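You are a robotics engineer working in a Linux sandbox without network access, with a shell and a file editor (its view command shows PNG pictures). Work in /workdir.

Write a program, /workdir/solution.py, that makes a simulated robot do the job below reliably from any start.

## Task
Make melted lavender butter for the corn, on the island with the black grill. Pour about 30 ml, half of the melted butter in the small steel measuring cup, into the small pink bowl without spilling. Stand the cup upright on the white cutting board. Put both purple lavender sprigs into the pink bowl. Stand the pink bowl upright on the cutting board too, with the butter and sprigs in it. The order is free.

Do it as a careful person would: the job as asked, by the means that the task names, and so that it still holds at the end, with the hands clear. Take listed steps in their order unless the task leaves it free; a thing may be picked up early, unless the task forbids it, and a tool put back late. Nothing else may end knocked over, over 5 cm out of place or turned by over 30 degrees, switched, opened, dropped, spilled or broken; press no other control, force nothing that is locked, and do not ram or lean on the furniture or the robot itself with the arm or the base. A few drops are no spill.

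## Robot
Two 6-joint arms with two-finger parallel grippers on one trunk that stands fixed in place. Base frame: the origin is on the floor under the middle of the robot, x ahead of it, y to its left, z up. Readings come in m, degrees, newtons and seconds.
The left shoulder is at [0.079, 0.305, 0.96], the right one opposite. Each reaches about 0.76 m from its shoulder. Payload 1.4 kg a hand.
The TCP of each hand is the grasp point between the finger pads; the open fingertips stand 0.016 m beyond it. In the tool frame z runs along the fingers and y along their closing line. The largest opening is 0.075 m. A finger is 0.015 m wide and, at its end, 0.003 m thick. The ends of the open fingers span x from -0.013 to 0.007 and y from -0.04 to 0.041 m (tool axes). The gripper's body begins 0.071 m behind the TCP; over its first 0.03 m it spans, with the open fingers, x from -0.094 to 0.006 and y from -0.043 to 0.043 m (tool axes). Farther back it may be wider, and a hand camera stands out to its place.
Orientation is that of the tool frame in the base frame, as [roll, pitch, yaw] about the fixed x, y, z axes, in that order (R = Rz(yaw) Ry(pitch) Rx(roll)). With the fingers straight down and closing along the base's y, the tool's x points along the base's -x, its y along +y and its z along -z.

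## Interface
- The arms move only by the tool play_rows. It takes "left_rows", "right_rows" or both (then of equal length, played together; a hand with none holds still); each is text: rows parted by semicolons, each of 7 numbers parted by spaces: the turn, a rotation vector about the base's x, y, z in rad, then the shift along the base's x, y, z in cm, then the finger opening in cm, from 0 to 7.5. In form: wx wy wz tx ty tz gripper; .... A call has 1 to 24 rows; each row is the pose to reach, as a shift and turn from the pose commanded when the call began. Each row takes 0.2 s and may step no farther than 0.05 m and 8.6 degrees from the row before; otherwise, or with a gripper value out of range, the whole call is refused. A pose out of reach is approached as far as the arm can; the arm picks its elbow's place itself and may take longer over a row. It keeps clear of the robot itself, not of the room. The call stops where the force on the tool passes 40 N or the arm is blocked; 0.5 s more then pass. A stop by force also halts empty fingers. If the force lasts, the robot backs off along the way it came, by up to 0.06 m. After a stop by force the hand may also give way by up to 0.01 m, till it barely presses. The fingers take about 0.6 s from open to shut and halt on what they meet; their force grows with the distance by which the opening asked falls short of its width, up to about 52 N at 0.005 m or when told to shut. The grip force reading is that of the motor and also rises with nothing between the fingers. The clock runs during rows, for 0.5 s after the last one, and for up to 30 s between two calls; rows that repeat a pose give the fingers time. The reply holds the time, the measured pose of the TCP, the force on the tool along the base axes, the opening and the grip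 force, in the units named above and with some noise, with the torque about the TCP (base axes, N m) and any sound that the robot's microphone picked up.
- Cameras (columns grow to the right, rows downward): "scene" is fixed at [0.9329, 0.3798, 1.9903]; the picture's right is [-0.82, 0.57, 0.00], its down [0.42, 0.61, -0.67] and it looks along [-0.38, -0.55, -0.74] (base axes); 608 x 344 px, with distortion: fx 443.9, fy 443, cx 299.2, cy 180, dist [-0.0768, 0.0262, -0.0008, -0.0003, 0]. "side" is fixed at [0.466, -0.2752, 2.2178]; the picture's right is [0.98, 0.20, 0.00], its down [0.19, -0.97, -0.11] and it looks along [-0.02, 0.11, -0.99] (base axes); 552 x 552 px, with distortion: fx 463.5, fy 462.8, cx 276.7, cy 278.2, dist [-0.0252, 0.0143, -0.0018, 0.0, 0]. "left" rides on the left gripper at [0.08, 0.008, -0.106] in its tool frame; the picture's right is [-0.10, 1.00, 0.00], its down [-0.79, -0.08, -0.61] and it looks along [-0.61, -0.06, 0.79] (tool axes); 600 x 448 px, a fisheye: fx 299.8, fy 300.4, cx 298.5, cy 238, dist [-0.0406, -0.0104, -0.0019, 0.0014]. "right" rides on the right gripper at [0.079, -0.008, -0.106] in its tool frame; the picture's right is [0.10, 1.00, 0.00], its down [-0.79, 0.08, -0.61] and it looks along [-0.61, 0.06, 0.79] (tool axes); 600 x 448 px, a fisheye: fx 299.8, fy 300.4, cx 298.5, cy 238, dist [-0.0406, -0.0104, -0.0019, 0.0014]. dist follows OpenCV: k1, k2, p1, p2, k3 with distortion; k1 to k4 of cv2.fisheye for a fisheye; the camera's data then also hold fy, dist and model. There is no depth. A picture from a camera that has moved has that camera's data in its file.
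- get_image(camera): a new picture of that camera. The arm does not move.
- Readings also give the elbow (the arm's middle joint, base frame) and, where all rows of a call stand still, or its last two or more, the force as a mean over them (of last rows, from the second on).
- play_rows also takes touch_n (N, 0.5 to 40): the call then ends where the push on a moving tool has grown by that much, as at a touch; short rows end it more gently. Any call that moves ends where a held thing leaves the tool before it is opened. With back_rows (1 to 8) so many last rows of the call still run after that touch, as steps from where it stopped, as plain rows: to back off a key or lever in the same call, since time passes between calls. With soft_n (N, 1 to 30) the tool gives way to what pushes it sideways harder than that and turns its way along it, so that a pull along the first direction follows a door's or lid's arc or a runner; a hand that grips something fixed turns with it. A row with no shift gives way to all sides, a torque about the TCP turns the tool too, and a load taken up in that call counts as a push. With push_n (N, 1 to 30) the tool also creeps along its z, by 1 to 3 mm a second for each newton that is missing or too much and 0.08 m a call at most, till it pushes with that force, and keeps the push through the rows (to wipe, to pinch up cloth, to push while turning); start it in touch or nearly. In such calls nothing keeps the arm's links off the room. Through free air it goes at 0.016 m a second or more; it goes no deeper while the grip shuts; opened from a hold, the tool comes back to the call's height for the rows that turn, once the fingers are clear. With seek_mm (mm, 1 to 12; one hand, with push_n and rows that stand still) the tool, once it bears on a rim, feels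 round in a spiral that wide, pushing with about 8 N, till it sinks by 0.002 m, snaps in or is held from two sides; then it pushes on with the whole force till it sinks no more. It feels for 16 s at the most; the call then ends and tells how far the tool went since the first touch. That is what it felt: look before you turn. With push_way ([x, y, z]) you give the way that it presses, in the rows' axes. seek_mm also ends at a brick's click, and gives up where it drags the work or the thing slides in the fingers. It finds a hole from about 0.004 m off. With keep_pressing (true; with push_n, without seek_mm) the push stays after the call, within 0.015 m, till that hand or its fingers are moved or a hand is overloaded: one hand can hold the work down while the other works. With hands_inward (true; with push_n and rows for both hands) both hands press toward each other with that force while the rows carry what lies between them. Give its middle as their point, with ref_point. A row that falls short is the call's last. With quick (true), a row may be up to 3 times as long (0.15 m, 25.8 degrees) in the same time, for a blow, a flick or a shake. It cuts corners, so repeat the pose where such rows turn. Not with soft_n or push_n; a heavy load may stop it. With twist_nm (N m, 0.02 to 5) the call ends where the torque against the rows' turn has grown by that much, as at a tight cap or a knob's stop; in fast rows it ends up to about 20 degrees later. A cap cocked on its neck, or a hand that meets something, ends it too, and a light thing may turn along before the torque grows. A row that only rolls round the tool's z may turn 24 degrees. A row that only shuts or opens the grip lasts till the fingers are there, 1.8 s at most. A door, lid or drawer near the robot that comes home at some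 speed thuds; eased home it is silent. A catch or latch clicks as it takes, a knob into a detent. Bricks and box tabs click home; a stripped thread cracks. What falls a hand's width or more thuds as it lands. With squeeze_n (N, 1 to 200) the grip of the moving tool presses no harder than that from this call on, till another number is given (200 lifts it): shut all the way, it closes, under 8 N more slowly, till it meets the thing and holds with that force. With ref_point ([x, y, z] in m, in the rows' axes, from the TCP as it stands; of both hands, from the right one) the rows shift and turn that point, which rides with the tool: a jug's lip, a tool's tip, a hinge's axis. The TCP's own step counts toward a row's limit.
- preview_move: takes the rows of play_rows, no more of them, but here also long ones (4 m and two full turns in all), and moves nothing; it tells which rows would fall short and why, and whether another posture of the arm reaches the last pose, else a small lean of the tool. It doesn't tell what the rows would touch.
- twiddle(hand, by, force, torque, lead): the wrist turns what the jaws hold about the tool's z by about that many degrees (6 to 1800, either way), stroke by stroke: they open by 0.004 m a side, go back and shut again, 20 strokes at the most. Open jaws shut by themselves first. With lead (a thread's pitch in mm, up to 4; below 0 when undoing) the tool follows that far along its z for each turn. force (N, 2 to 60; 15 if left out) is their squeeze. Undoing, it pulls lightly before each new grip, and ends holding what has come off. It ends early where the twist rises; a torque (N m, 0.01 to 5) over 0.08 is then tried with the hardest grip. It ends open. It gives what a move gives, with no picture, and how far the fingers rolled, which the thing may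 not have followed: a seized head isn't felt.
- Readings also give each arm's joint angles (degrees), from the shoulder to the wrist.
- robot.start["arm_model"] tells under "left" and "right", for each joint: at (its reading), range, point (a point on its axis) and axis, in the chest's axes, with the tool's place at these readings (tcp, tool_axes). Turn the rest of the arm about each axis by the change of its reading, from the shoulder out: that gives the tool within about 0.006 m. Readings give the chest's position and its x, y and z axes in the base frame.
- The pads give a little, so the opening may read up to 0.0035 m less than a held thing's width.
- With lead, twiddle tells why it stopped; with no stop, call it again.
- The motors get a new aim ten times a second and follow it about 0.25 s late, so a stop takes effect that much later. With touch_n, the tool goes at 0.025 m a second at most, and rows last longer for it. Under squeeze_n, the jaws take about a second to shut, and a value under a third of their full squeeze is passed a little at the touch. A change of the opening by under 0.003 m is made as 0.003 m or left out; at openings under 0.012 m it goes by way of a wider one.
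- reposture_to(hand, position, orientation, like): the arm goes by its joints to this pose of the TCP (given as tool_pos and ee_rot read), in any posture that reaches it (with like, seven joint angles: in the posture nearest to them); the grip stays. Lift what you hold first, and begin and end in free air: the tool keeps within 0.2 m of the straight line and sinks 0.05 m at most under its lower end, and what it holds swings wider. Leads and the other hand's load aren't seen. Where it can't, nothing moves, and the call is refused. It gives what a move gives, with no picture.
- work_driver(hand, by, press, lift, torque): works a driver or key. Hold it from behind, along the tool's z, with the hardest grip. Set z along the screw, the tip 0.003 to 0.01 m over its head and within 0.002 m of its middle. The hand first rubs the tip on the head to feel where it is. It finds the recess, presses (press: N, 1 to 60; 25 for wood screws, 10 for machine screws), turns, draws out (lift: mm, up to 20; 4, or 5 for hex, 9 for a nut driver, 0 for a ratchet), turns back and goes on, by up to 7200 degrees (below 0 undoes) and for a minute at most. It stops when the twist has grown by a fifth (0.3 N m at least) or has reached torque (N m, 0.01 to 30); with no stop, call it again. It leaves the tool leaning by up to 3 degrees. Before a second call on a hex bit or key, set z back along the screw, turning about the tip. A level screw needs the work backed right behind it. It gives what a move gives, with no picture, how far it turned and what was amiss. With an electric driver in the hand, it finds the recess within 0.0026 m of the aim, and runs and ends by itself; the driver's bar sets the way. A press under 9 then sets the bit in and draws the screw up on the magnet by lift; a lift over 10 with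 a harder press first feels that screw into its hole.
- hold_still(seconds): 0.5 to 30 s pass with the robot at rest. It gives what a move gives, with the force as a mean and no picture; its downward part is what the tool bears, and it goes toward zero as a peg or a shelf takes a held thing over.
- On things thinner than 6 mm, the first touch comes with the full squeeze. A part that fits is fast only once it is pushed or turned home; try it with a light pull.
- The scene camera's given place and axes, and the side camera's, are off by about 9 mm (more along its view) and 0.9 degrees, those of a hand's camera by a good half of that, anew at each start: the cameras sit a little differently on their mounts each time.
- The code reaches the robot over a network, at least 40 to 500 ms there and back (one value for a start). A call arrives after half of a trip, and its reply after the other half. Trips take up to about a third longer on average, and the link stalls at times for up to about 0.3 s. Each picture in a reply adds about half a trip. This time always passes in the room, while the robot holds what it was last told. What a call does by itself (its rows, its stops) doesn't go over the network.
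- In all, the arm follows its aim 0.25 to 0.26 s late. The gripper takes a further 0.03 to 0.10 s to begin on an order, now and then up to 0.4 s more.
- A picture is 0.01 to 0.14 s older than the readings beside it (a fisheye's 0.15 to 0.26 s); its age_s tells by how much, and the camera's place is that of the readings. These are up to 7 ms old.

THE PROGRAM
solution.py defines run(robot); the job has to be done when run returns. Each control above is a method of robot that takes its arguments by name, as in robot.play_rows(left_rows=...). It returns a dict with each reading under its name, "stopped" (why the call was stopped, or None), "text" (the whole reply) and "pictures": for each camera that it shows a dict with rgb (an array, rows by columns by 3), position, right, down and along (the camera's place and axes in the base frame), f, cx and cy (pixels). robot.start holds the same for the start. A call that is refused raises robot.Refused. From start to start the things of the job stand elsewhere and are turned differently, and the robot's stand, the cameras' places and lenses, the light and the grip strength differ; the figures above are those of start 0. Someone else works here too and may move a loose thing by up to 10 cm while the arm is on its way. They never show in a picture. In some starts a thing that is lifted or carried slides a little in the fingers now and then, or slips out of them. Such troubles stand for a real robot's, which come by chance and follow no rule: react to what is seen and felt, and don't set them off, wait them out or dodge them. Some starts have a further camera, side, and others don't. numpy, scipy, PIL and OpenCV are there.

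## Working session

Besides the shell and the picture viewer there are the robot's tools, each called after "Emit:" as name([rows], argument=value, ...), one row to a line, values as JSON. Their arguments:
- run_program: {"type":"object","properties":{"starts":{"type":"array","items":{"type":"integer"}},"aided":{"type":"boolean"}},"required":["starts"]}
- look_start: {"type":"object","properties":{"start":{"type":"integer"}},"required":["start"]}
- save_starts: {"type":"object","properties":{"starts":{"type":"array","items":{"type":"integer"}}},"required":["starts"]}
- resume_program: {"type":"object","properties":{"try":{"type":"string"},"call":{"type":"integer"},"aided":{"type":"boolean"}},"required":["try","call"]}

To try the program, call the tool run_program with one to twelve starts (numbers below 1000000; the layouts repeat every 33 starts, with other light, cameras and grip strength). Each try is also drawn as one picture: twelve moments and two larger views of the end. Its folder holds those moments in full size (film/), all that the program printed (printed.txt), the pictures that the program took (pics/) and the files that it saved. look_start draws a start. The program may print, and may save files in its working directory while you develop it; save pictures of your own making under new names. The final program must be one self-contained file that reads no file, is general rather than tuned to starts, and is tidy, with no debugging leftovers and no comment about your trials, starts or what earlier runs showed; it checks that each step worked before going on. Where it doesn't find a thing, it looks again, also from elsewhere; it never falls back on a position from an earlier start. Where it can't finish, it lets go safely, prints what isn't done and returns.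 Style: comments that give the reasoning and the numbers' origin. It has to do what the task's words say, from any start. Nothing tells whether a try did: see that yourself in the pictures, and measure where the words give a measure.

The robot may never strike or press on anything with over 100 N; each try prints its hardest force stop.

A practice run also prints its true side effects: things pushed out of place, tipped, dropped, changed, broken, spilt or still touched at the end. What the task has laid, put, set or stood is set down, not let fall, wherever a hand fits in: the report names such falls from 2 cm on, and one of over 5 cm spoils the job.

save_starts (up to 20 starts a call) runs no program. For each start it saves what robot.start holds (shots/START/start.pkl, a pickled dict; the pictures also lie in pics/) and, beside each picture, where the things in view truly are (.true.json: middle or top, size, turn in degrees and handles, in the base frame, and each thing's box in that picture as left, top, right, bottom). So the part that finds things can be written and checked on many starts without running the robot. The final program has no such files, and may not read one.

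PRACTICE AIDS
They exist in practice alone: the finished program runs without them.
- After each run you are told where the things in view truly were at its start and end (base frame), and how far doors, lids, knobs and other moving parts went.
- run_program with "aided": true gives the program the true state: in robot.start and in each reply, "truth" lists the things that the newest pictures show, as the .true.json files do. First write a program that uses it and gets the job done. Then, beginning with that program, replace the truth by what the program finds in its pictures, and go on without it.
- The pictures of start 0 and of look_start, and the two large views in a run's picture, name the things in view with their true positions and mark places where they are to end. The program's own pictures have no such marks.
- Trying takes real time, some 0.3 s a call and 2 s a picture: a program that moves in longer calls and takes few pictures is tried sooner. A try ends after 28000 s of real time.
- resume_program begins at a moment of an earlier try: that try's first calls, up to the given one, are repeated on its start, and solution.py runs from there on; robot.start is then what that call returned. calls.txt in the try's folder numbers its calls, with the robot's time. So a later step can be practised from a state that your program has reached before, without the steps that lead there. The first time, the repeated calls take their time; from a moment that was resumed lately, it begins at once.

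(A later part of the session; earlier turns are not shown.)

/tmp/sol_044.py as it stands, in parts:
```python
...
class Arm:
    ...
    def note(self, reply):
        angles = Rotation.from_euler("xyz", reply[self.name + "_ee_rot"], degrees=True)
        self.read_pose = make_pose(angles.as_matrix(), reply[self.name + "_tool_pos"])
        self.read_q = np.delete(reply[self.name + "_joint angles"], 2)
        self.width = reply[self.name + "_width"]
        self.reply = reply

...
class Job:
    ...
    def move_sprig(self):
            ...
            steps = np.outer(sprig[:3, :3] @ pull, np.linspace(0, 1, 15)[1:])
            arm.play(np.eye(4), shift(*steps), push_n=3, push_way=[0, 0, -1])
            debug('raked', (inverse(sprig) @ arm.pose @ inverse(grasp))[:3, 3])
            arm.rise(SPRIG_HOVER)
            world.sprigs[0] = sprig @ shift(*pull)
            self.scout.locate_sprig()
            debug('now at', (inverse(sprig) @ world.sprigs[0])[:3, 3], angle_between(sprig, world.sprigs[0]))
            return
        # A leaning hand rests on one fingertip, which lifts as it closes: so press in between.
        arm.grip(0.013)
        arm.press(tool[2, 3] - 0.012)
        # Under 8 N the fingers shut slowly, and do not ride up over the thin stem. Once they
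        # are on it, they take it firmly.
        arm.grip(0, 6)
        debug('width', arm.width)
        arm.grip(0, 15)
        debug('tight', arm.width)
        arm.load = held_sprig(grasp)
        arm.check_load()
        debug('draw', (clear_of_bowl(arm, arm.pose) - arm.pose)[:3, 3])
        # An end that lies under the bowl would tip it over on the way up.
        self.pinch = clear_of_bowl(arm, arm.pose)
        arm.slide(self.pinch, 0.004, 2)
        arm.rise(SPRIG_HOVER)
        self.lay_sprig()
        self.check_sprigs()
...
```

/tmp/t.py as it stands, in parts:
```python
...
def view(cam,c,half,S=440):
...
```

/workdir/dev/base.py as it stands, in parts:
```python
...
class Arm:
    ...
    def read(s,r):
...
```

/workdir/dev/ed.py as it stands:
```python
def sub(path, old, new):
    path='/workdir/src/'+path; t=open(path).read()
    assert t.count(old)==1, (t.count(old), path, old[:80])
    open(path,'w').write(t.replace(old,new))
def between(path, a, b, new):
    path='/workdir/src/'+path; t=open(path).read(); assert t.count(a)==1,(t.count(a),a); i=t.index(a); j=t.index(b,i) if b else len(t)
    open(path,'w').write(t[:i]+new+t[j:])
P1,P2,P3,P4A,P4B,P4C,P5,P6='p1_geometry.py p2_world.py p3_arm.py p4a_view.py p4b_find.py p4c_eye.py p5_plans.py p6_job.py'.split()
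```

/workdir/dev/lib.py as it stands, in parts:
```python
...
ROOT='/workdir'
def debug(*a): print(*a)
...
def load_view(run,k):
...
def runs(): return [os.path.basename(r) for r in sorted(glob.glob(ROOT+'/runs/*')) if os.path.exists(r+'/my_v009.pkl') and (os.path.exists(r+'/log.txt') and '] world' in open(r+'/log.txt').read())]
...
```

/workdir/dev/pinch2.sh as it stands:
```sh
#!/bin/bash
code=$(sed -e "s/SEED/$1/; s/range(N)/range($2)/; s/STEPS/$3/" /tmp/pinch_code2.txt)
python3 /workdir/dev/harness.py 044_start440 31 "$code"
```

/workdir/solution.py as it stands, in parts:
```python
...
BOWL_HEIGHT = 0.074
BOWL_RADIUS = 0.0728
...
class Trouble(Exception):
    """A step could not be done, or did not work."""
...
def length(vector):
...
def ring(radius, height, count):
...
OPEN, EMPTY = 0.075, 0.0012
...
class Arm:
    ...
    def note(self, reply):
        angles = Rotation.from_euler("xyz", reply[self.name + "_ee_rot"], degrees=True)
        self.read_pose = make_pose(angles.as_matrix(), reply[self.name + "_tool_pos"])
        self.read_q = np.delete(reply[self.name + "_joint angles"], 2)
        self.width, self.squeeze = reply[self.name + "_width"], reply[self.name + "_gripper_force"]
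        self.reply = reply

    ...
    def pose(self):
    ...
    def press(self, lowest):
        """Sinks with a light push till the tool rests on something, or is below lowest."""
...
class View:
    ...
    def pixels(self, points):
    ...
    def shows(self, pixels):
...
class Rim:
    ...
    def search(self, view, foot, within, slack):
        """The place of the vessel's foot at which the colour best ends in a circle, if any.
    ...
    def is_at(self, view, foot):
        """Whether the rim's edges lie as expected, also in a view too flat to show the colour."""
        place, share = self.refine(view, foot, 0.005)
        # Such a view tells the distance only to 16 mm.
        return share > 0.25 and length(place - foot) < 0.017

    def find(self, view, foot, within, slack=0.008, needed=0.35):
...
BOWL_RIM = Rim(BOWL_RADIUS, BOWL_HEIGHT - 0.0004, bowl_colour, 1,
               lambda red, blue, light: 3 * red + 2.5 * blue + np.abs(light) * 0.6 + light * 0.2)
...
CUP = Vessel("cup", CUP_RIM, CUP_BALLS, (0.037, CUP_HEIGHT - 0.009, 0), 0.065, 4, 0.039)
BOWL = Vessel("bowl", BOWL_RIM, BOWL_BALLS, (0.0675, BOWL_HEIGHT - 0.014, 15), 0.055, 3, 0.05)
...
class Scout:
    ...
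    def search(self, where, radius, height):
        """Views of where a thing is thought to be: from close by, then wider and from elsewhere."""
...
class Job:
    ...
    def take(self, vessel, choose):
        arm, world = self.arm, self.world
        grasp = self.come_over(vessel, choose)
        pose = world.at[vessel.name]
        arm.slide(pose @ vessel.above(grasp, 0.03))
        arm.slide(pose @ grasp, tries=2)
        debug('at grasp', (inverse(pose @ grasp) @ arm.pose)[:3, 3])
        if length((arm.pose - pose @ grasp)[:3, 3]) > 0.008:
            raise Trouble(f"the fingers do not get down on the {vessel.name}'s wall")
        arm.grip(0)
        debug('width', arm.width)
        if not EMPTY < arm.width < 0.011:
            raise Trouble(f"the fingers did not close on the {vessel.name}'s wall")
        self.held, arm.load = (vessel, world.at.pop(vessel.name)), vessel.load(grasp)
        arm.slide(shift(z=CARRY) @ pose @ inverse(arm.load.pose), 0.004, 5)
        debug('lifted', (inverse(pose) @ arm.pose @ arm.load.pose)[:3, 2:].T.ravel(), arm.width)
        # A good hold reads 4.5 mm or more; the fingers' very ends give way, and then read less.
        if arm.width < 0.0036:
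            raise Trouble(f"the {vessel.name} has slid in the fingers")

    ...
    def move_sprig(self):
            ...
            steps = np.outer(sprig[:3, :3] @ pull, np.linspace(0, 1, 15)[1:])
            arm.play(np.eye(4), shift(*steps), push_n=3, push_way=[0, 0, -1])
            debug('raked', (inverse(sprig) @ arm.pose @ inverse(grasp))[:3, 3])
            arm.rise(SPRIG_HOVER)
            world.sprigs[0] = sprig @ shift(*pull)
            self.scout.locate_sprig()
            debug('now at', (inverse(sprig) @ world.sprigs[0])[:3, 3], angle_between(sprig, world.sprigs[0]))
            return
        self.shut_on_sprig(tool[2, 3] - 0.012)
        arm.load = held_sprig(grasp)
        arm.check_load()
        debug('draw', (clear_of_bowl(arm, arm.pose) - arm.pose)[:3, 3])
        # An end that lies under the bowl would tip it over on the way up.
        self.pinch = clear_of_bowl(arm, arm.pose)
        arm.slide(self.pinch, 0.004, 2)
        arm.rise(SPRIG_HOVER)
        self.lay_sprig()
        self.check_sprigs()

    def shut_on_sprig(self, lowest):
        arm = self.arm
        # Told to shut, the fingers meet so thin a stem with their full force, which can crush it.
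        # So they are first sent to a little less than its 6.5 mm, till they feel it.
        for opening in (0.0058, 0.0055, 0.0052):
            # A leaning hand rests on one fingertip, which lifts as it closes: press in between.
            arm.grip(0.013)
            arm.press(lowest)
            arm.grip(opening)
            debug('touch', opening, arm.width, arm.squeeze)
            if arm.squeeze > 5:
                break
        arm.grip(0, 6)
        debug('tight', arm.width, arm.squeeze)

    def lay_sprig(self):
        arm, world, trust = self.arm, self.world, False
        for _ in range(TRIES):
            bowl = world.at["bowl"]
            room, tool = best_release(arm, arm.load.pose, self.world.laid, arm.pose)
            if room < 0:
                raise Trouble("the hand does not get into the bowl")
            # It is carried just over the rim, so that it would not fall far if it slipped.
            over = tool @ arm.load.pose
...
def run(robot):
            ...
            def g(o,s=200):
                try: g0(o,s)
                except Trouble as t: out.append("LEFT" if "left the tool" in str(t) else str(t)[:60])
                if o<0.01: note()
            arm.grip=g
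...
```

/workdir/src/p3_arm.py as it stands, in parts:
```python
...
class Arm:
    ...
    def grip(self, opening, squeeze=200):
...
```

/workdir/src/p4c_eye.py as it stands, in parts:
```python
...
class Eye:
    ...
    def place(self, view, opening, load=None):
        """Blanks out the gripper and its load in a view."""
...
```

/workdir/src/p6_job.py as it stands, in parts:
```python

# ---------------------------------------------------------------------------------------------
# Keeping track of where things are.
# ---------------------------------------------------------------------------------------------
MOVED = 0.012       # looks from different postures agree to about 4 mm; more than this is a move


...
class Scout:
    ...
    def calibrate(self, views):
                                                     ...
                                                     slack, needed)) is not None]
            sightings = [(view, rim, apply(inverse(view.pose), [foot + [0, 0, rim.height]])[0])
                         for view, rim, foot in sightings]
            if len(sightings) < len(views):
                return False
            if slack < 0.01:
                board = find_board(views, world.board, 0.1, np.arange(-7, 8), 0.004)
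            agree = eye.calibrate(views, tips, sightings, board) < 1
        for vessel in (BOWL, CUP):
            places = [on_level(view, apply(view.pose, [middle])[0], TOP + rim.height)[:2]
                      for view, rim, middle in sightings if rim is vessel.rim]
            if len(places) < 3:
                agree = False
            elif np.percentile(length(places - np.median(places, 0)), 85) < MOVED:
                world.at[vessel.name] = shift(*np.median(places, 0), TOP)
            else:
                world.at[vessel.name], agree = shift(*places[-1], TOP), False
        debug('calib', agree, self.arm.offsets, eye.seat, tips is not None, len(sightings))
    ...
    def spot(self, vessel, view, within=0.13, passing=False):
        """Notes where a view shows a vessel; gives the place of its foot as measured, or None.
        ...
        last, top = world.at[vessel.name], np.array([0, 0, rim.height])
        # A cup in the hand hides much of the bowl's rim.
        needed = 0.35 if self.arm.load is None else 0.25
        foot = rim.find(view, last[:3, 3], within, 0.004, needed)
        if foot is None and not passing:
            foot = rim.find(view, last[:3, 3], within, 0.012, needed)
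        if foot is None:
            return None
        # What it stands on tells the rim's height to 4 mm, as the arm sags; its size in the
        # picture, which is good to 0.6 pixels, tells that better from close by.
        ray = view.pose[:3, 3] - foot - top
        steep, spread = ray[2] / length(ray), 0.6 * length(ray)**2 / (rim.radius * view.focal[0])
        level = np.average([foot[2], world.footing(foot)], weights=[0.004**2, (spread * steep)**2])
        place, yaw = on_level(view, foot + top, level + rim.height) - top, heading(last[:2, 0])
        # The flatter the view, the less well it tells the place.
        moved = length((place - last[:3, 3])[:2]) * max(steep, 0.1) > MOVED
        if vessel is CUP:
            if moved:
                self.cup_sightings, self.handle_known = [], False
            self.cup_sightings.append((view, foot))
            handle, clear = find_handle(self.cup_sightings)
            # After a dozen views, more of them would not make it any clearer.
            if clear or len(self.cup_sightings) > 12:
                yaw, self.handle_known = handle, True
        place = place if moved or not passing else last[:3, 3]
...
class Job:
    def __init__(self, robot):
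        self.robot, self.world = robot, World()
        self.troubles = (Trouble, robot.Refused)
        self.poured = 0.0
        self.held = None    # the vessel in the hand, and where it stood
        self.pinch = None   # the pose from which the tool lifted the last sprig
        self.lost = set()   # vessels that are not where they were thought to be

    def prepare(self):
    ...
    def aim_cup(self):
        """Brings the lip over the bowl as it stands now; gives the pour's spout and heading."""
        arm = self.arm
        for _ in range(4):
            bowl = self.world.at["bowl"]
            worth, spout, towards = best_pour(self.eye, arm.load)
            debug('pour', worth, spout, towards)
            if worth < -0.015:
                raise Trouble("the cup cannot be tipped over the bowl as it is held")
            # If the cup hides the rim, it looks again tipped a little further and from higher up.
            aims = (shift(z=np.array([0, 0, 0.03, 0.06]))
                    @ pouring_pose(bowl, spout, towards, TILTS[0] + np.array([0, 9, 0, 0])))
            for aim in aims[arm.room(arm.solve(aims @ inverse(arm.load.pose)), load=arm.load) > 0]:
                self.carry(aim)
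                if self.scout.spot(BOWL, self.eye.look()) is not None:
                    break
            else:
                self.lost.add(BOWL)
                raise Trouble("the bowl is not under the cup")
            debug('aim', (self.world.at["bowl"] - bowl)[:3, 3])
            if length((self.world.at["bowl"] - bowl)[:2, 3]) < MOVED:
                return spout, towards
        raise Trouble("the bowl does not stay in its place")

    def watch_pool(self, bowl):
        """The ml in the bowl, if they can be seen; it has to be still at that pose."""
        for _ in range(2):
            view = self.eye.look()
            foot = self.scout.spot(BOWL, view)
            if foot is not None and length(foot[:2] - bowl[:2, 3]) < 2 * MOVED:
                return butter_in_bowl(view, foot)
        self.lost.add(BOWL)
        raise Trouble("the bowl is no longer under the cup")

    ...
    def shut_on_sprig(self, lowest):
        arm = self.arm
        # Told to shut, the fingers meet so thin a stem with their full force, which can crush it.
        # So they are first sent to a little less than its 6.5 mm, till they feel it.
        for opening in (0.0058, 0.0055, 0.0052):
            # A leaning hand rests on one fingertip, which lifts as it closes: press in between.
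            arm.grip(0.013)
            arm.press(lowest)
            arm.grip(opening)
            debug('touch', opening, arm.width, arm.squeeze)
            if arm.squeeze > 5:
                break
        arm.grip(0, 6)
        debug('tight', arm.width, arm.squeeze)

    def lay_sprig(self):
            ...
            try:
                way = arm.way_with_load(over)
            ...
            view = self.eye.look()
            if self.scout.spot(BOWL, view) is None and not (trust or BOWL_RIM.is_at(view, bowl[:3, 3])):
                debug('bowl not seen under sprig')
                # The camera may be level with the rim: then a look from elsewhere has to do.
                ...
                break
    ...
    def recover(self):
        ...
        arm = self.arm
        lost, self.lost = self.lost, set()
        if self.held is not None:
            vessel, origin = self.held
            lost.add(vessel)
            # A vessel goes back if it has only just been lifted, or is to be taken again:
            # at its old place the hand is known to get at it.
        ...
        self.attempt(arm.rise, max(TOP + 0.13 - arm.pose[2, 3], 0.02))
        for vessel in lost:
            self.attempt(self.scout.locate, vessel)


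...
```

Emit:
resume_program(try="044_start440", call=156)

```text
start 440: the program ran to its end; ended at 781 s after 342 calls; force stops 0; side effects: lavender sprig broken; picture: runs/061_start440/film.png
truly, at the start (base frame, m): measuring cup middle [0.474, -0.272, 0.946], turned -104.0 degrees; small bowl middle [0.482, -0.064, 0.957], turned -90.0 degrees; cutting board top [0.716, -0.302, 0.924], turned 90.0 degrees; lavender sprig middle [0.328, -0.052, 0.924], turned 55.0 degrees; pink bowl top [0.482, -0.064, 0.927], turned -90.0 degrees; lavender sprig middle [0.393, -0.162, 0.924], turned -91.0 degrees; dish towel middle [0.449, -0.604, 0.938], its own corners [[0.524, -0.567, 0.934], [0.523, -0.638, 0.927], [0.542, -0.637, 0.939], [0.554, -0.59, 0.926]], 20% lying open; teaspoon middle [0.325, -0.233, 0.928], turned -83.0 degrees; jar cap middle [0.525, -0.509, 1.032], turned 117.0 degrees; electric grill cord middle [0.449, 0.634, 0.93]; lavender jar middle [0.525, -0.509, 0.976], turned 117.0 degrees; corn cob middle [0.428, 0.198, 1.077], turned -90.0 degrees; corn cob middle [0.504, 0.226, 1.076], turned 90.0 degrees; grill plate middle [0.542, 0.228, 1.048], turned 90.0 degrees; chicken thigh middle [0.603, 0.318, 1.066]; electric grill plug middle [0.4, 0.833, 1.015], turned 0.0 degrees
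truly, at the end (base frame, m): measuring cup middle [0.658, -0.432, 0.95], turned -68.0 degrees; small bowl middle [0.482, -0.064, 0.957], turned -90.0 degrees; cutting board top [0.716, -0.302, 0.924], turned 90.0 degrees; lavender sprig middle [0.481, -0.066, 0.96], turned 43.0 degrees; pink bowl top [0.482, -0.064, 0.927], turned -90.0 degrees; lavender sprig middle [0.396, -0.165, 0.922], turned -78.0 degrees; teaspoon middle [0.325, -0.233, 0.928], turned -83.0 degrees; electric grill cord middle [0.449, 0.634, 0.93]; corn cob middle [0.428, 0.198, 1.077], turned -90.0 degrees; cutting board middle [0.716, -0.302, 0.922], turned 89.0 degrees; chicken drumstick middle [0.579, 0.146, 1.066]; corn cob middle [0.504, 0.226, 1.076], turned 90.0 degrees; lavender jar middle [0.525, -0.509, 0.976], turned 117.0 degrees; jar cap middle [0.525, -0.509, 1.032], turned 117.0 degrees; grill plate middle [0.542, 0.228, 1.048], turned 90.0 degrees; chicken thigh middle [0.603, 0.318, 1.066]
12 0 -10 0 72/8 72/8 72/8
0 15 20 0 LEFT 59/0 60/0 62/0 38/9 38/9
unseen
0 0 -10 4 59/0 60/0 61/0 36/9 36/9
unseen
0 15 -10 0 57/0 55/1 49/0 31/9 32/9
unseen
12 0 0 0 66/1 56/1 53/1 36/10 36/10
unseen
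12 0 -20 8 57/1 55/0 51/0 34/10 34/10
-12 0 40 -8 62/0 64/0 46/0 26/10 26/10
unseen
0 0 -20 0 60/2 66/2 57/1 29/10 29/11
unseen
0 0 -20 0 65/2 55/1 52/2 29/11 29/10
unseen
0 0 30 4 60/0 60/0 62/0 21/34 21/34
unseen
0 0 20 8 65/0 51/1 44/1 26/10 26/10
12 0 40 4 55/1 55/1 52/1 32/11 31/9
unseen
0 0 -10 0 49/0 59/0 57/0 27/10 27/10
unseen
0 15 0 4 57/0 55/0 47/0 20/8 20/9
```

```bash
cd /workdir; python3 - <<'EOF'
import sys; sys.path.insert(0,'/workdir/dev')
from ed import *
sub(P6,'''        for opening in (0.0058, 0.0055, 0.0052):''','''        for opening in (0.0064, 0.006, 0.0056, 0.0052):''')
sub(P6,'''            arm.grip(opening)
            debug('touch''','''            arm.grip(opening + 0.0033)
            arm.grip(opening)
            debug('touch''')
EOF
sed -i 's/if o<0.01: note()/if o<0.008: note()/' /tmp/pinch_code2.txt; dev/pinch2.sh 3 7 "x"
```

```text
(no output)
```

Emit:
resume_program(try="044_start440", call=156)

```text
start 440: the program ran to its end; ended at 588 s after 208 calls; force stops 0; side effects: lavender sprig broken; picture: runs/062_start440/film.png
truly, at the start (base frame, m): measuring cup middle [0.474, -0.272, 0.946], turned -104.0 degrees; small bowl middle [0.482, -0.064, 0.957], turned -90.0 degrees; cutting board top [0.716, -0.302, 0.924], turned 90.0 degrees; lavender sprig middle [0.328, -0.052, 0.924], turned 55.0 degrees; pink bowl top [0.482, -0.064, 0.927], turned -90.0 degrees; lavender sprig middle [0.393, -0.162, 0.924], turned -91.0 degrees; dish towel middle [0.449, -0.604, 0.938], its own corners [[0.524, -0.567, 0.934], [0.523, -0.638, 0.927], [0.542, -0.637, 0.939], [0.554, -0.59, 0.926]], 20% lying open; teaspoon middle [0.325, -0.233, 0.928], turned -83.0 degrees; jar cap middle [0.525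, -0.509, 1.032], turned 117.0 degrees; electric grill cord middle [0.449, 0.634, 0.93]; lavender jar middle [0.525, -0.509, 0.976], turned 117.0 degrees; corn cob middle [0.428, 0.198, 1.077], turned -90.0 degrees; corn cob middle [0.504, 0.226, 1.076], turned 90.0 degrees; grill plate middle [0.542, 0.228, 1.048], turned 90.0 degrees; chicken thigh middle [0.603, 0.318, 1.066]; electric grill plug middle [0.4, 0.833, 1.015], turned 0.0 degrees
truly, at the end (base frame, m): measuring cup middle [0.658, -0.432, 0.95], turned -68.0 degrees; small bowl middle [0.482, -0.064, 0.957], turned -90.0 degrees; cutting board top [0.716, -0.302, 0.924], turned 90.0 degrees; lavender sprig middle [0.481, -0.066, 0.96], turned 43.0 degrees; pink bowl top [0.482, -0.064, 0.927], turned -90.0 degrees; lavender sprig middle [0.399, -0.162, 0.922], turned -93.0 degrees; teaspoon middle [0.325, -0.233, 0.928], turned -83.0 degrees; electric grill cord middle [0.449, 0.634, 0.93]; corn cob middle [0.428, 0.198, 1.077], turned -90.0 degrees; chicken drumstick middle [0.579, 0.146, 1.066]; cutting board middle [0.716, -0.302, 0.922], turned 89.0 degrees; corn cob middle [0.504, 0.226, 1.076], turned 90.0 degrees; lavender jar middle [0.525, -0.509, 0.976], turned 117.0 degrees; jar cap middle [0.525, -0.509, 1.032], turned 117.0 degrees; grill plate middle [0.542, 0.228, 1.048], turned 90.0 degrees; chicken thigh middle [0.652, 0.141, 1.065]
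12 0 -10 0 66/0 68/0 56/0 52/5 52/5 52/4
0 15 20 0 56/0 65/0 64/1 47/2 30/9 30/10
unseen
0 0 -10 4 62/0 49/0 57/0 56/0 0/16 0/16
unseen
0 15 -10 0 62/1 49/0 62/0 59/0 23/9 23/8
unseen
12 0 0 0 68/2 62/5 62/4 64/4
12 0 -20 8 61/0 62/0 52/0 60/0 16/34 16/34
-12 0 40 -8 55/0 52/0 55/0 43/0 18/9 18/10
```

```bash
cd /workdir; python3 - <<'EOF'
import sys; sys.path.insert(0,'/workdir/dev')
from ed import *
sub(P3,'''        self.width, self.squeeze = reply[self.name + "_width"], reply[self.name + "_gripper_force"]
''','''        self.width = reply[self.name + "_width"]
''')
t=open(P6).read()
a=t.index("    def shut_on_sprig"); b=t.index("    def lay_sprig")
open(P6,'w').write(t[:a]+t[b:])
sub(P6,'''        self.shut_on_sprig(tool[2, 3] - 0.012)
''','''        # A leaning hand rests on one fingertip, which lifts as it closes: so press in between.
        arm.grip(0.013)
        arm.press(tool[2, 3] - 0.012)
        # Under 8 N the fingers shut slowly, and do not ride up over the thin stem. Once they
        # are on it, they take it firmly.
        arm.grip(0, 6)
        debug('width', arm.width)
        arm.grip(0, 15)
        debug('tight', arm.width)
''')
sub(P6,'''        debug('width', arm.width)
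        if not EMPTY''','''        debug('force', arm.reply[arm.name + "_gripper_force"], 'width', arm.width)
        if not EMPTY''')
EOF
python3 dev/build.py; diff solution.py /tmp/sol_044.py
cat > dev/t_flat.py <<'EOF'
from lib import *
import re
rows=[]
for run in [r for r in runs() if r[:3] in ('040','041','044')]:
    log=open(f'{ROOT}/runs/{run}/log.txt').read()
    n0=int(re.search(r'v(\d+)\] world',log).group(1)); n=len(glob.glob(f'{ROOT}/runs/{run}/my_v*.pkl'))
    vs=[load_view(run,k) for k in range(n0,n)]
    for k,v in enumerate(vs):
        if 'bowl' not in v.at: continue
        b=v.at['bowl'][:3,3]; ray=v.pose[:3,3]-b-[0,0,BOWL_HEIGHT]; steep=ray[2]/length(ray)
        if steep>0.5 or length(ray)>0.3: continue
        if not v.shows(v.pixels(b+ring(BOWL_RADIUS,BOWL_HEIGHT,24))).mean()>0.4: continue
        foot=BOWL_RIM.find(v,b,0.13,0.004,0.25 if v.load is not None else 0.35)
        if foot is None: foot=BOWL_RIM.find(v,b,0.13,0.012,0.25 if v.load is not None else 0.35)
        rows.append((steep,None if foot is None else length((foot-b)[:2]),BOWL_RIM.is_at(v,b),run,k+n0))
rows.sort(key=lambda r:r[0])
for lo,hi in ((-1,0.05),(0.05,0.1),(0.1,0.15),(0.15,0.2),(0.2,0.25),(0.25,0.3),(0.3,0.4),(0.4,0.5)):
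    rr=[r for r in rows if lo<=r[0]<hi]
    print(lo,hi,len(rr),'none',sum(r[1] is None for r in rr),'is_at',sum(r[2] for r in rr),'errs mm',sorted([round(r[1]*1000) for r in rr if r[1] is not None])[-12:])
EOF
cd dev; time python3 t_flat.py
```

```text
2143c2143,2151
<         self.shut_on_sprig(tool[2, 3] - 0.012)
---
>         # A leaning hand rests on one fingertip, which lifts as it closes: so press in between.
>         arm.grip(0.013)
>         arm.press(tool[2, 3] - 0.012)
>         # Under 8 N the fingers shut slowly, and do not ride up over the thin stem. Once they
>         # are on it, they take it firmly.
>         arm.grip(0, 6)
>         debug('width', arm.width)
>         arm.grip(0, 15)
>         debug('tight', arm.width)
2153,2168d2160
< 
<     def shut_on_sprig(self, lowest):
<         arm = self.arm
<         # Told to shut, the fingers meet so thin a stem with their full force, which can crush it.
<         # So they are first sent to a little less than its 6.5 mm, till they feel it.
<         for opening in (0.0064, 0.006, 0.0056, 0.0052):
<             # A leaning hand rests on one fingertip, which lifts as it closes: press in between.
<             arm.grip(0.013)
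<             arm.press(lowest)
<             arm.grip(opening + 0.0033)
<             arm.grip(opening)
<             debug('touch', opening, arm.width, arm.squeeze)
<             if arm.squeeze > 5:
<                 break
<         arm.grip(0, 6)
<         debug('tight', arm.width, arm.squeeze)
-1 0.05 31 none 15 is_at 11 errs mm [35, 36, 38, 40, 42, 47, 51, 59, 60, 82, 119, 131]
0.05 0.1 12 none 3 is_at 5 errs mm [2, 12, 20, 28, 35, 36, 39, 55, 84]
0.1 0.15 10 none 0 is_at 9 errs mm [1, 4, 7, 9, 13, 14, 16, 19, 25, 55]
0.15 0.2 32 none 0 is_at 31 errs mm [7, 7, 8, 8, 8, 9, 10, 11, 12, 13, 13, 15]
0.2 0.25 23 none 0 is_at 23 errs mm [3, 3, 3, 4, 4, 4, 4, 5, 5, 6, 7, 10]
0.25 0.3 12 none 0 is_at 12 errs mm [2, 2, 3, 3, 3, 4, 4, 4, 4, 5, 6, 6]
0.3 0.4 55 none 0 is_at 55 errs mm [3, 4, 4, 4, 4, 4, 5, 5, 5, 6, 7, 9]
0.4 0.5 91 none 0 is_at 90 errs mm [3, 3, 3, 3, 3, 4, 4, 4, 4, 5, 5, 11]Traceback (most recent call last):
  File "<stdin>", line 6, in <module>
FileNotFoundError: [Errno 2] No such file or directory: 'p6_job.py'

real	0m59.269s
user	0m57.137s
sys	0m1.957s
```

```bash
cd /workdir; cat dev/ed.py; python3 - <<'EOF'
import sys; sys.path.insert(0,'/workdir/dev')
from ed import *
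F='/workdir/src/p6_job.py'
t=open(F).read()
a=t.index("    def shut_on_sprig"); b=t.index("    def lay_sprig")
open(F,'w').write(t[:a]+t[b:])
sub(P6,'''        self.shut_on_sprig(tool[2, 3] - 0.012)
''','''        # A leaning hand rests on one fingertip, which lifts as it closes: so press in between.
        arm.grip(0.013)
        arm.press(tool[2, 3] - 0.012)
        # Under 8 N the fingers shut slowly, and do not ride up over the thin stem. Once they
        # are on it, they take it firmly.
        arm.grip(0, 6)
        debug('width', arm.width)
        arm.grip(0, 15)
        debug('tight', arm.width)
''')
import os; os.system('python3 dev/build.py; diff solution.py /tmp/sol_044.py && echo same')
sub(P6,'''        debug('width', arm.width)
        if not EMPTY''','''        debug('force', arm.reply[arm.name + "_gripper_force"], 'width', arm.width)
        if not EMPTY''')
sub(P6,'''        # What it stands on tells the rim's height to 4 mm, as the arm sags; its size in the
        # picture, which is good to 0.6 pixels, tells that better from close by.
        ray = view.pose[:3, 3] - foot - top
        steep, spread = ray[2] / length(ray), 0.6 * length(ray)**2 / (rim.radius * view.focal[0])
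''','''        away = length(view.pose[:3, 3] - foot - top)
        steep = (view.pose[2, 3] - last[2, 3] - rim.height) / away
        # Seen nearly edge-on, a rim also fits in wrong places: such a view can only confirm.
        if steep < 0.2:
            return foot if length(foot - last[:3, 3]) < ROUGHLY else None
        # What it stands on tells the rim's height to 4 mm, as the arm sags; its size in the
        # picture, which is good to 0.6 pixels, tells that better from close by.
        spread = 0.6 * away**2 / (rim.radius * view.focal[0])
''')
sub(P6,'''        # The flatter the view, the less well it tells the place.
        moved = length((place - last[:3, 3])[:2]) * max(steep, 0.1) > MOVED
''','''        # A view that is both far and flat tells the place less well.
        moved = length((place - last[:3, 3])[:2]) > max(MOVED, min(0.1 * away, MOVED / steep))
''')
sub(P4B,'''        # Such a view tells the distance only to 16 mm.
        return share > 0.25 and length(place - foot) < 0.017
''','''        return share > 0.25 and length(place - foot) < ROUGHLY
''')
sub(P4B,'''# ---------------------------------------------------------------------------------------------
def ramp(''','''# ---------------------------------------------------------------------------------------------
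ROUGHLY = 0.017     # a view from nearly level with a rim tells its distance no better than this


def ramp(''')
sub(P6,'''        self.lost = set()   # vessels that are not where they were thought to be
''','')
sub(P6,'''                self.lost.add(BOWL)
                raise Trouble("the bowl is not under the cup")''','''                raise Trouble("the bowl is not under the cup")''')
sub(P6,'''        self.lost.add(BOWL)
        raise Trouble("the bowl is no longer''','''        raise Trouble("the bowl is no longer''')
sub(P6,'''        lost, self.lost = self.lost, set()
''','')
sub(P6,'''            lost.add(vessel)
''','')
sub(P6,'''        for vessel in lost:
''','''        for vessel in (BOWL, CUP):
''')
sub(P6,'''            if self.scout.spot(BOWL, view) is None and not (trust or BOWL_RIM.is_at(view, bowl[:3, 3])):
''','''            seen = self.scout.spot(BOWL, view) is not None or BOWL_RIM.is_at(view, bowl[:3, 3])
            if not (seen or trust):
''')
EOF
grep -n "lost" src/*.py; cat src/p4c_eye.py
```

```text
def sub(path, old, new):
    path='/workdir/src/'+path; t=open(path).read()
    assert t.count(old)==1, (t.count(old), path, old[:80])
    open(path,'w').write(t.replace(old,new))
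def between(path, a, b, new):
    path='/workdir/src/'+path; t=open(path).read(); assert t.count(a)==1,(t.count(a),a); i=t.index(a); j=t.index(b,i) if b else len(t)
    open(path,'w').write(t[:i]+new+t[j:])
P1,P2,P3,P4A,P4B,P4C,P5,P6='p1_geometry.py p2_world.py p3_arm.py p4a_view.py p4b_find.py p4c_eye.py p5_plans.py p6_job.py'.split()
same


# ---------------------------------------------------------------------------------------------
# The hand's camera.
# ---------------------------------------------------------------------------------------------
def fingertips(opening):
    """The middles of the edges with which the fingers end, on the camera's side."""
    return np.array([(0.005, sign * (opening / 2 + 0.0015), FINGERTIP) for sign in (-1, 1)])


class Eye:
    def __init__(self, robot, arm):
        self.robot, self.arm = robot, arm
        self.first = View(robot.start["pictures"][arm.name])
        self.given_mount = inverse(arm.read_pose) @ self.first.pose     # on the tool
        self.mount, self.seat = self.given_mount, np.zeros(6)
        self.white = None

    def place(self, view, opening, load=None):
        """Blanks out the gripper and its load in a view."""
        balls = hand_balls(opening)
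        to_camera = inverse(self.mount)
        corners = np.r_[np.eye(3), -np.eye(3)]
        fingers = balls[balls[:, 2] > -0.08]
        parts = [(to_camera, fingers[fingers[:, 1] * sign > 0]) for sign in (-1, 1)]
        parts.append((to_camera, np.array([(x, y, z, 0.004) for x in (0.004, -0.09)
                                           for y in (-0.05, 0.05) for z in (-0.068, -0.15)])))
        if load is not None:
            # One outline round both a cup and its handle would also hide what lies beside them.
            # What sticks out far swings by some mm with the load's seat in the fingers.
            far = length(load.balls[:, :2]) > 0.045
            parts += [(to_camera @ load.pose, part)
                      for part in (load.balls[~far], load.balls[far] + [0, 0, 0, 0.006])]
        for pose, part in parts:
            view.hide(apply(pose, (part[:, None, :3] + part[:, None, 3:] * corners).reshape(-1, 3)))
        return view

    def look(self):
        # A picture is up to 0.26 s old, and the arm has to have been at rest by then.
        self.arm.wait(0.5)
        view = View(self.robot.get_image(camera=self.arm.name)["pictures"][self.arm.name])
        view.read_q, view.pose = self.arm.read_q, self.arm.pose @ self.mount
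        self.place(view, self.arm.width, self.arm.load)
        worktop = cells((0.58, view.pose[1, 3]), (0.24, 0.3), 0.01, TOP)
        if self.white is None:
            balance([view], worktop)
        else:
            view.expose(self.white, worktop)
        return view

    def sight(self, opening, load=None):
        """Gives a test of whether points would be in the picture from poses of the tool."""
        blank = copy.copy(self.first)
        blank.clear = blank.clear.copy()
        self.place(blank, opening, load)
        return lambda tool, points: blank.shows(
            blank.project(apply(inverse(tool @ self.mount), points)))

    def viewpoints(self, wanted, distances, count=30000):
        """Random joint angles, clear of everything, from which all the wanted points are seen."""
        arm, target = self.arm, np.mean(wanted, 0)
        swing, tilt, lean, roll, far, across, up = arm.random.uniform(
            (-25, -5, -30, -130, distances[0], -0.5, -0.7), (25, 65, 30, 130, distances[1], 0.5, 0),
            (count, 7)).T
        ahead = heading(target - shoulder(arm.side))
        cameras = (turn("z", ahead + swing) @ turn("y", -tilt)
                   @ turn("x", lean) @ turn("z", roll) @ FINGERS_DOWN @ self.mount)
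        ray = np.c_[across, up, np.ones(count)]
        ray = (cameras[:, :3, :3] @ (ray / length(ray)[:, None])[..., None])[..., 0]
        cameras[:, :3, 3] = target - far[:, None] * ray
        tools = cameras @ inverse(self.mount)
        q = arm.solve(tools)
        # From under 33 degrees above the worktop, rims are too flat to be measured well.
        q = q[self.sight(arm.opening)(tools, wanted).all(1) & (-ray[:, 2] > np.sin(np.radians(33)))
              & (arm.reach_left(q) > 4) & (np.abs(arm.side * q[:, 0] - ahead) < 40)]
        # The fingers stay above the bowl's rim, wherever someone may put the bowl meanwhile.
        q = q[tool_pose(arm.side, q)[:, 2, 3] > TOP + BOWL_HEIGHT + 0.04]
        return q[arm.room(q, load=arm.load) > 0.02]

    def calibrate(self, views, tips, sightings, board=None):
        """Finds the joints' offsets and the camera's seat, and corrects the views by them.

        They are what makes all views agree on where each thing is, and the fingertips appear
        where they do. sightings: (view, rim, middle of the rim in the camera's frame).
        Gives the median miss, which is under 1 if all is as expected.
        """
        arm = self.arm
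        rims = list(dict.fromkeys(rim for _, rim, _ in sightings))
        which = np.array([rims.index(rim) for _, rim, _ in sightings])
        where = [views.index(view) for view, _, _ in sightings]
        seen = np.array([middle for _, _, middle in sightings])
        read_q = np.array([view.read_q for view in views])
        edges = [] if board is None else [board_edges(view, board) for view in views]
        board = np.zeros(3) if board is None else board

        def residuals(values):
            mount = self.given_mount @ small_pose(values[6:12])
            to_camera = inverse(tool_pose(arm.side, read_q + values[:6]) @ mount)
            middles = np.c_[values[15:].reshape(-1, 2), [TOP + rim.height for rim in rims]]
            expected = apply(to_camera[where], middles[which, None])[:, 0]
            # Slack in the joints leaves 1.5 mm, and 0.6 pixels of a rim's size tell its distance.
            misses = [(expected * (length(seen) / length(expected))[:, None] - seen) / 0.0015,
                      np.log(length(expected) / length(seen)) / length(seen)
                      * [500 * rims[k].radius for k in which]]
            for pose, (points, pixels, across) in zip(to_camera, edges):
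                points = apply(pose @ board_pose(board + values[12:15]), points)
                misses.append(((views[0].project(points) - pixels) * across).sum(1) / 2)
            if tips is not None:
                misses.append(2 * (views[0].project(apply(inverse(mount), fingertips(OPEN))) - tips))
            return np.concatenate([miss.ravel() for miss in misses])

        places = np.array([apply(view.pose, [middle])[0, :2] for view, _, middle in sightings])
        values = np.r_[arm.offsets, self.seat, 0, 0, 0,
                       np.ravel([np.median(places[which == k], 0) for k in range(len(rims))])]
        # The errors that the robot's description names: degrees for joints, m and degrees for
        # the camera's seat. The places of the things are free.
        priors = np.r_[1, 1, 1.5, 2.5, 2.5, 2.5, 0.005, 0.005, 0.012, 0.5, 0.5, 0.5, 0.1, 0.1, 10,
                       [10] * 2 * len(rims)]
        for scale in (30, 8, 2) if not edges else (4, 1.5):
            values = robust_fit(residuals, values, priors, scale, 4)
        arm.offsets, self.seat = values[:6], values[6:12]
        self.mount = self.given_mount @ small_pose(self.seat)
        for view in views:
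            view.pose = tool_pose(arm.side, view.read_q + arm.offsets) @ self.mount
        return np.median(np.abs(residuals(values)))


def spread_out(candidates, start, count):
    """So many of these joint angles as differ most, in an order that keeps the ways short."""
    chosen = list(candidates[np.argsort(length(candidates - start))[:1]])
    while len(chosen) < count:
        apart = length((candidates[:, None] - np.array(chosen)) * [2, 1, 1, 1, 1.3, 0.5]).min(1)
        chosen.append(candidates[np.argmax(apart)])
    tour = [start]
    while chosen:
        tour.append(chosen.pop(np.argmin(length(np.array(chosen) - tour[-1]))))
    return tour[1:]
```

```bash
cd /workdir; python3 dev/build.py && python3 -c "import ast;ast.parse(open('solution.py').read())" && cp solution.py /tmp/sol_063.py
```

```text
(no output)
```

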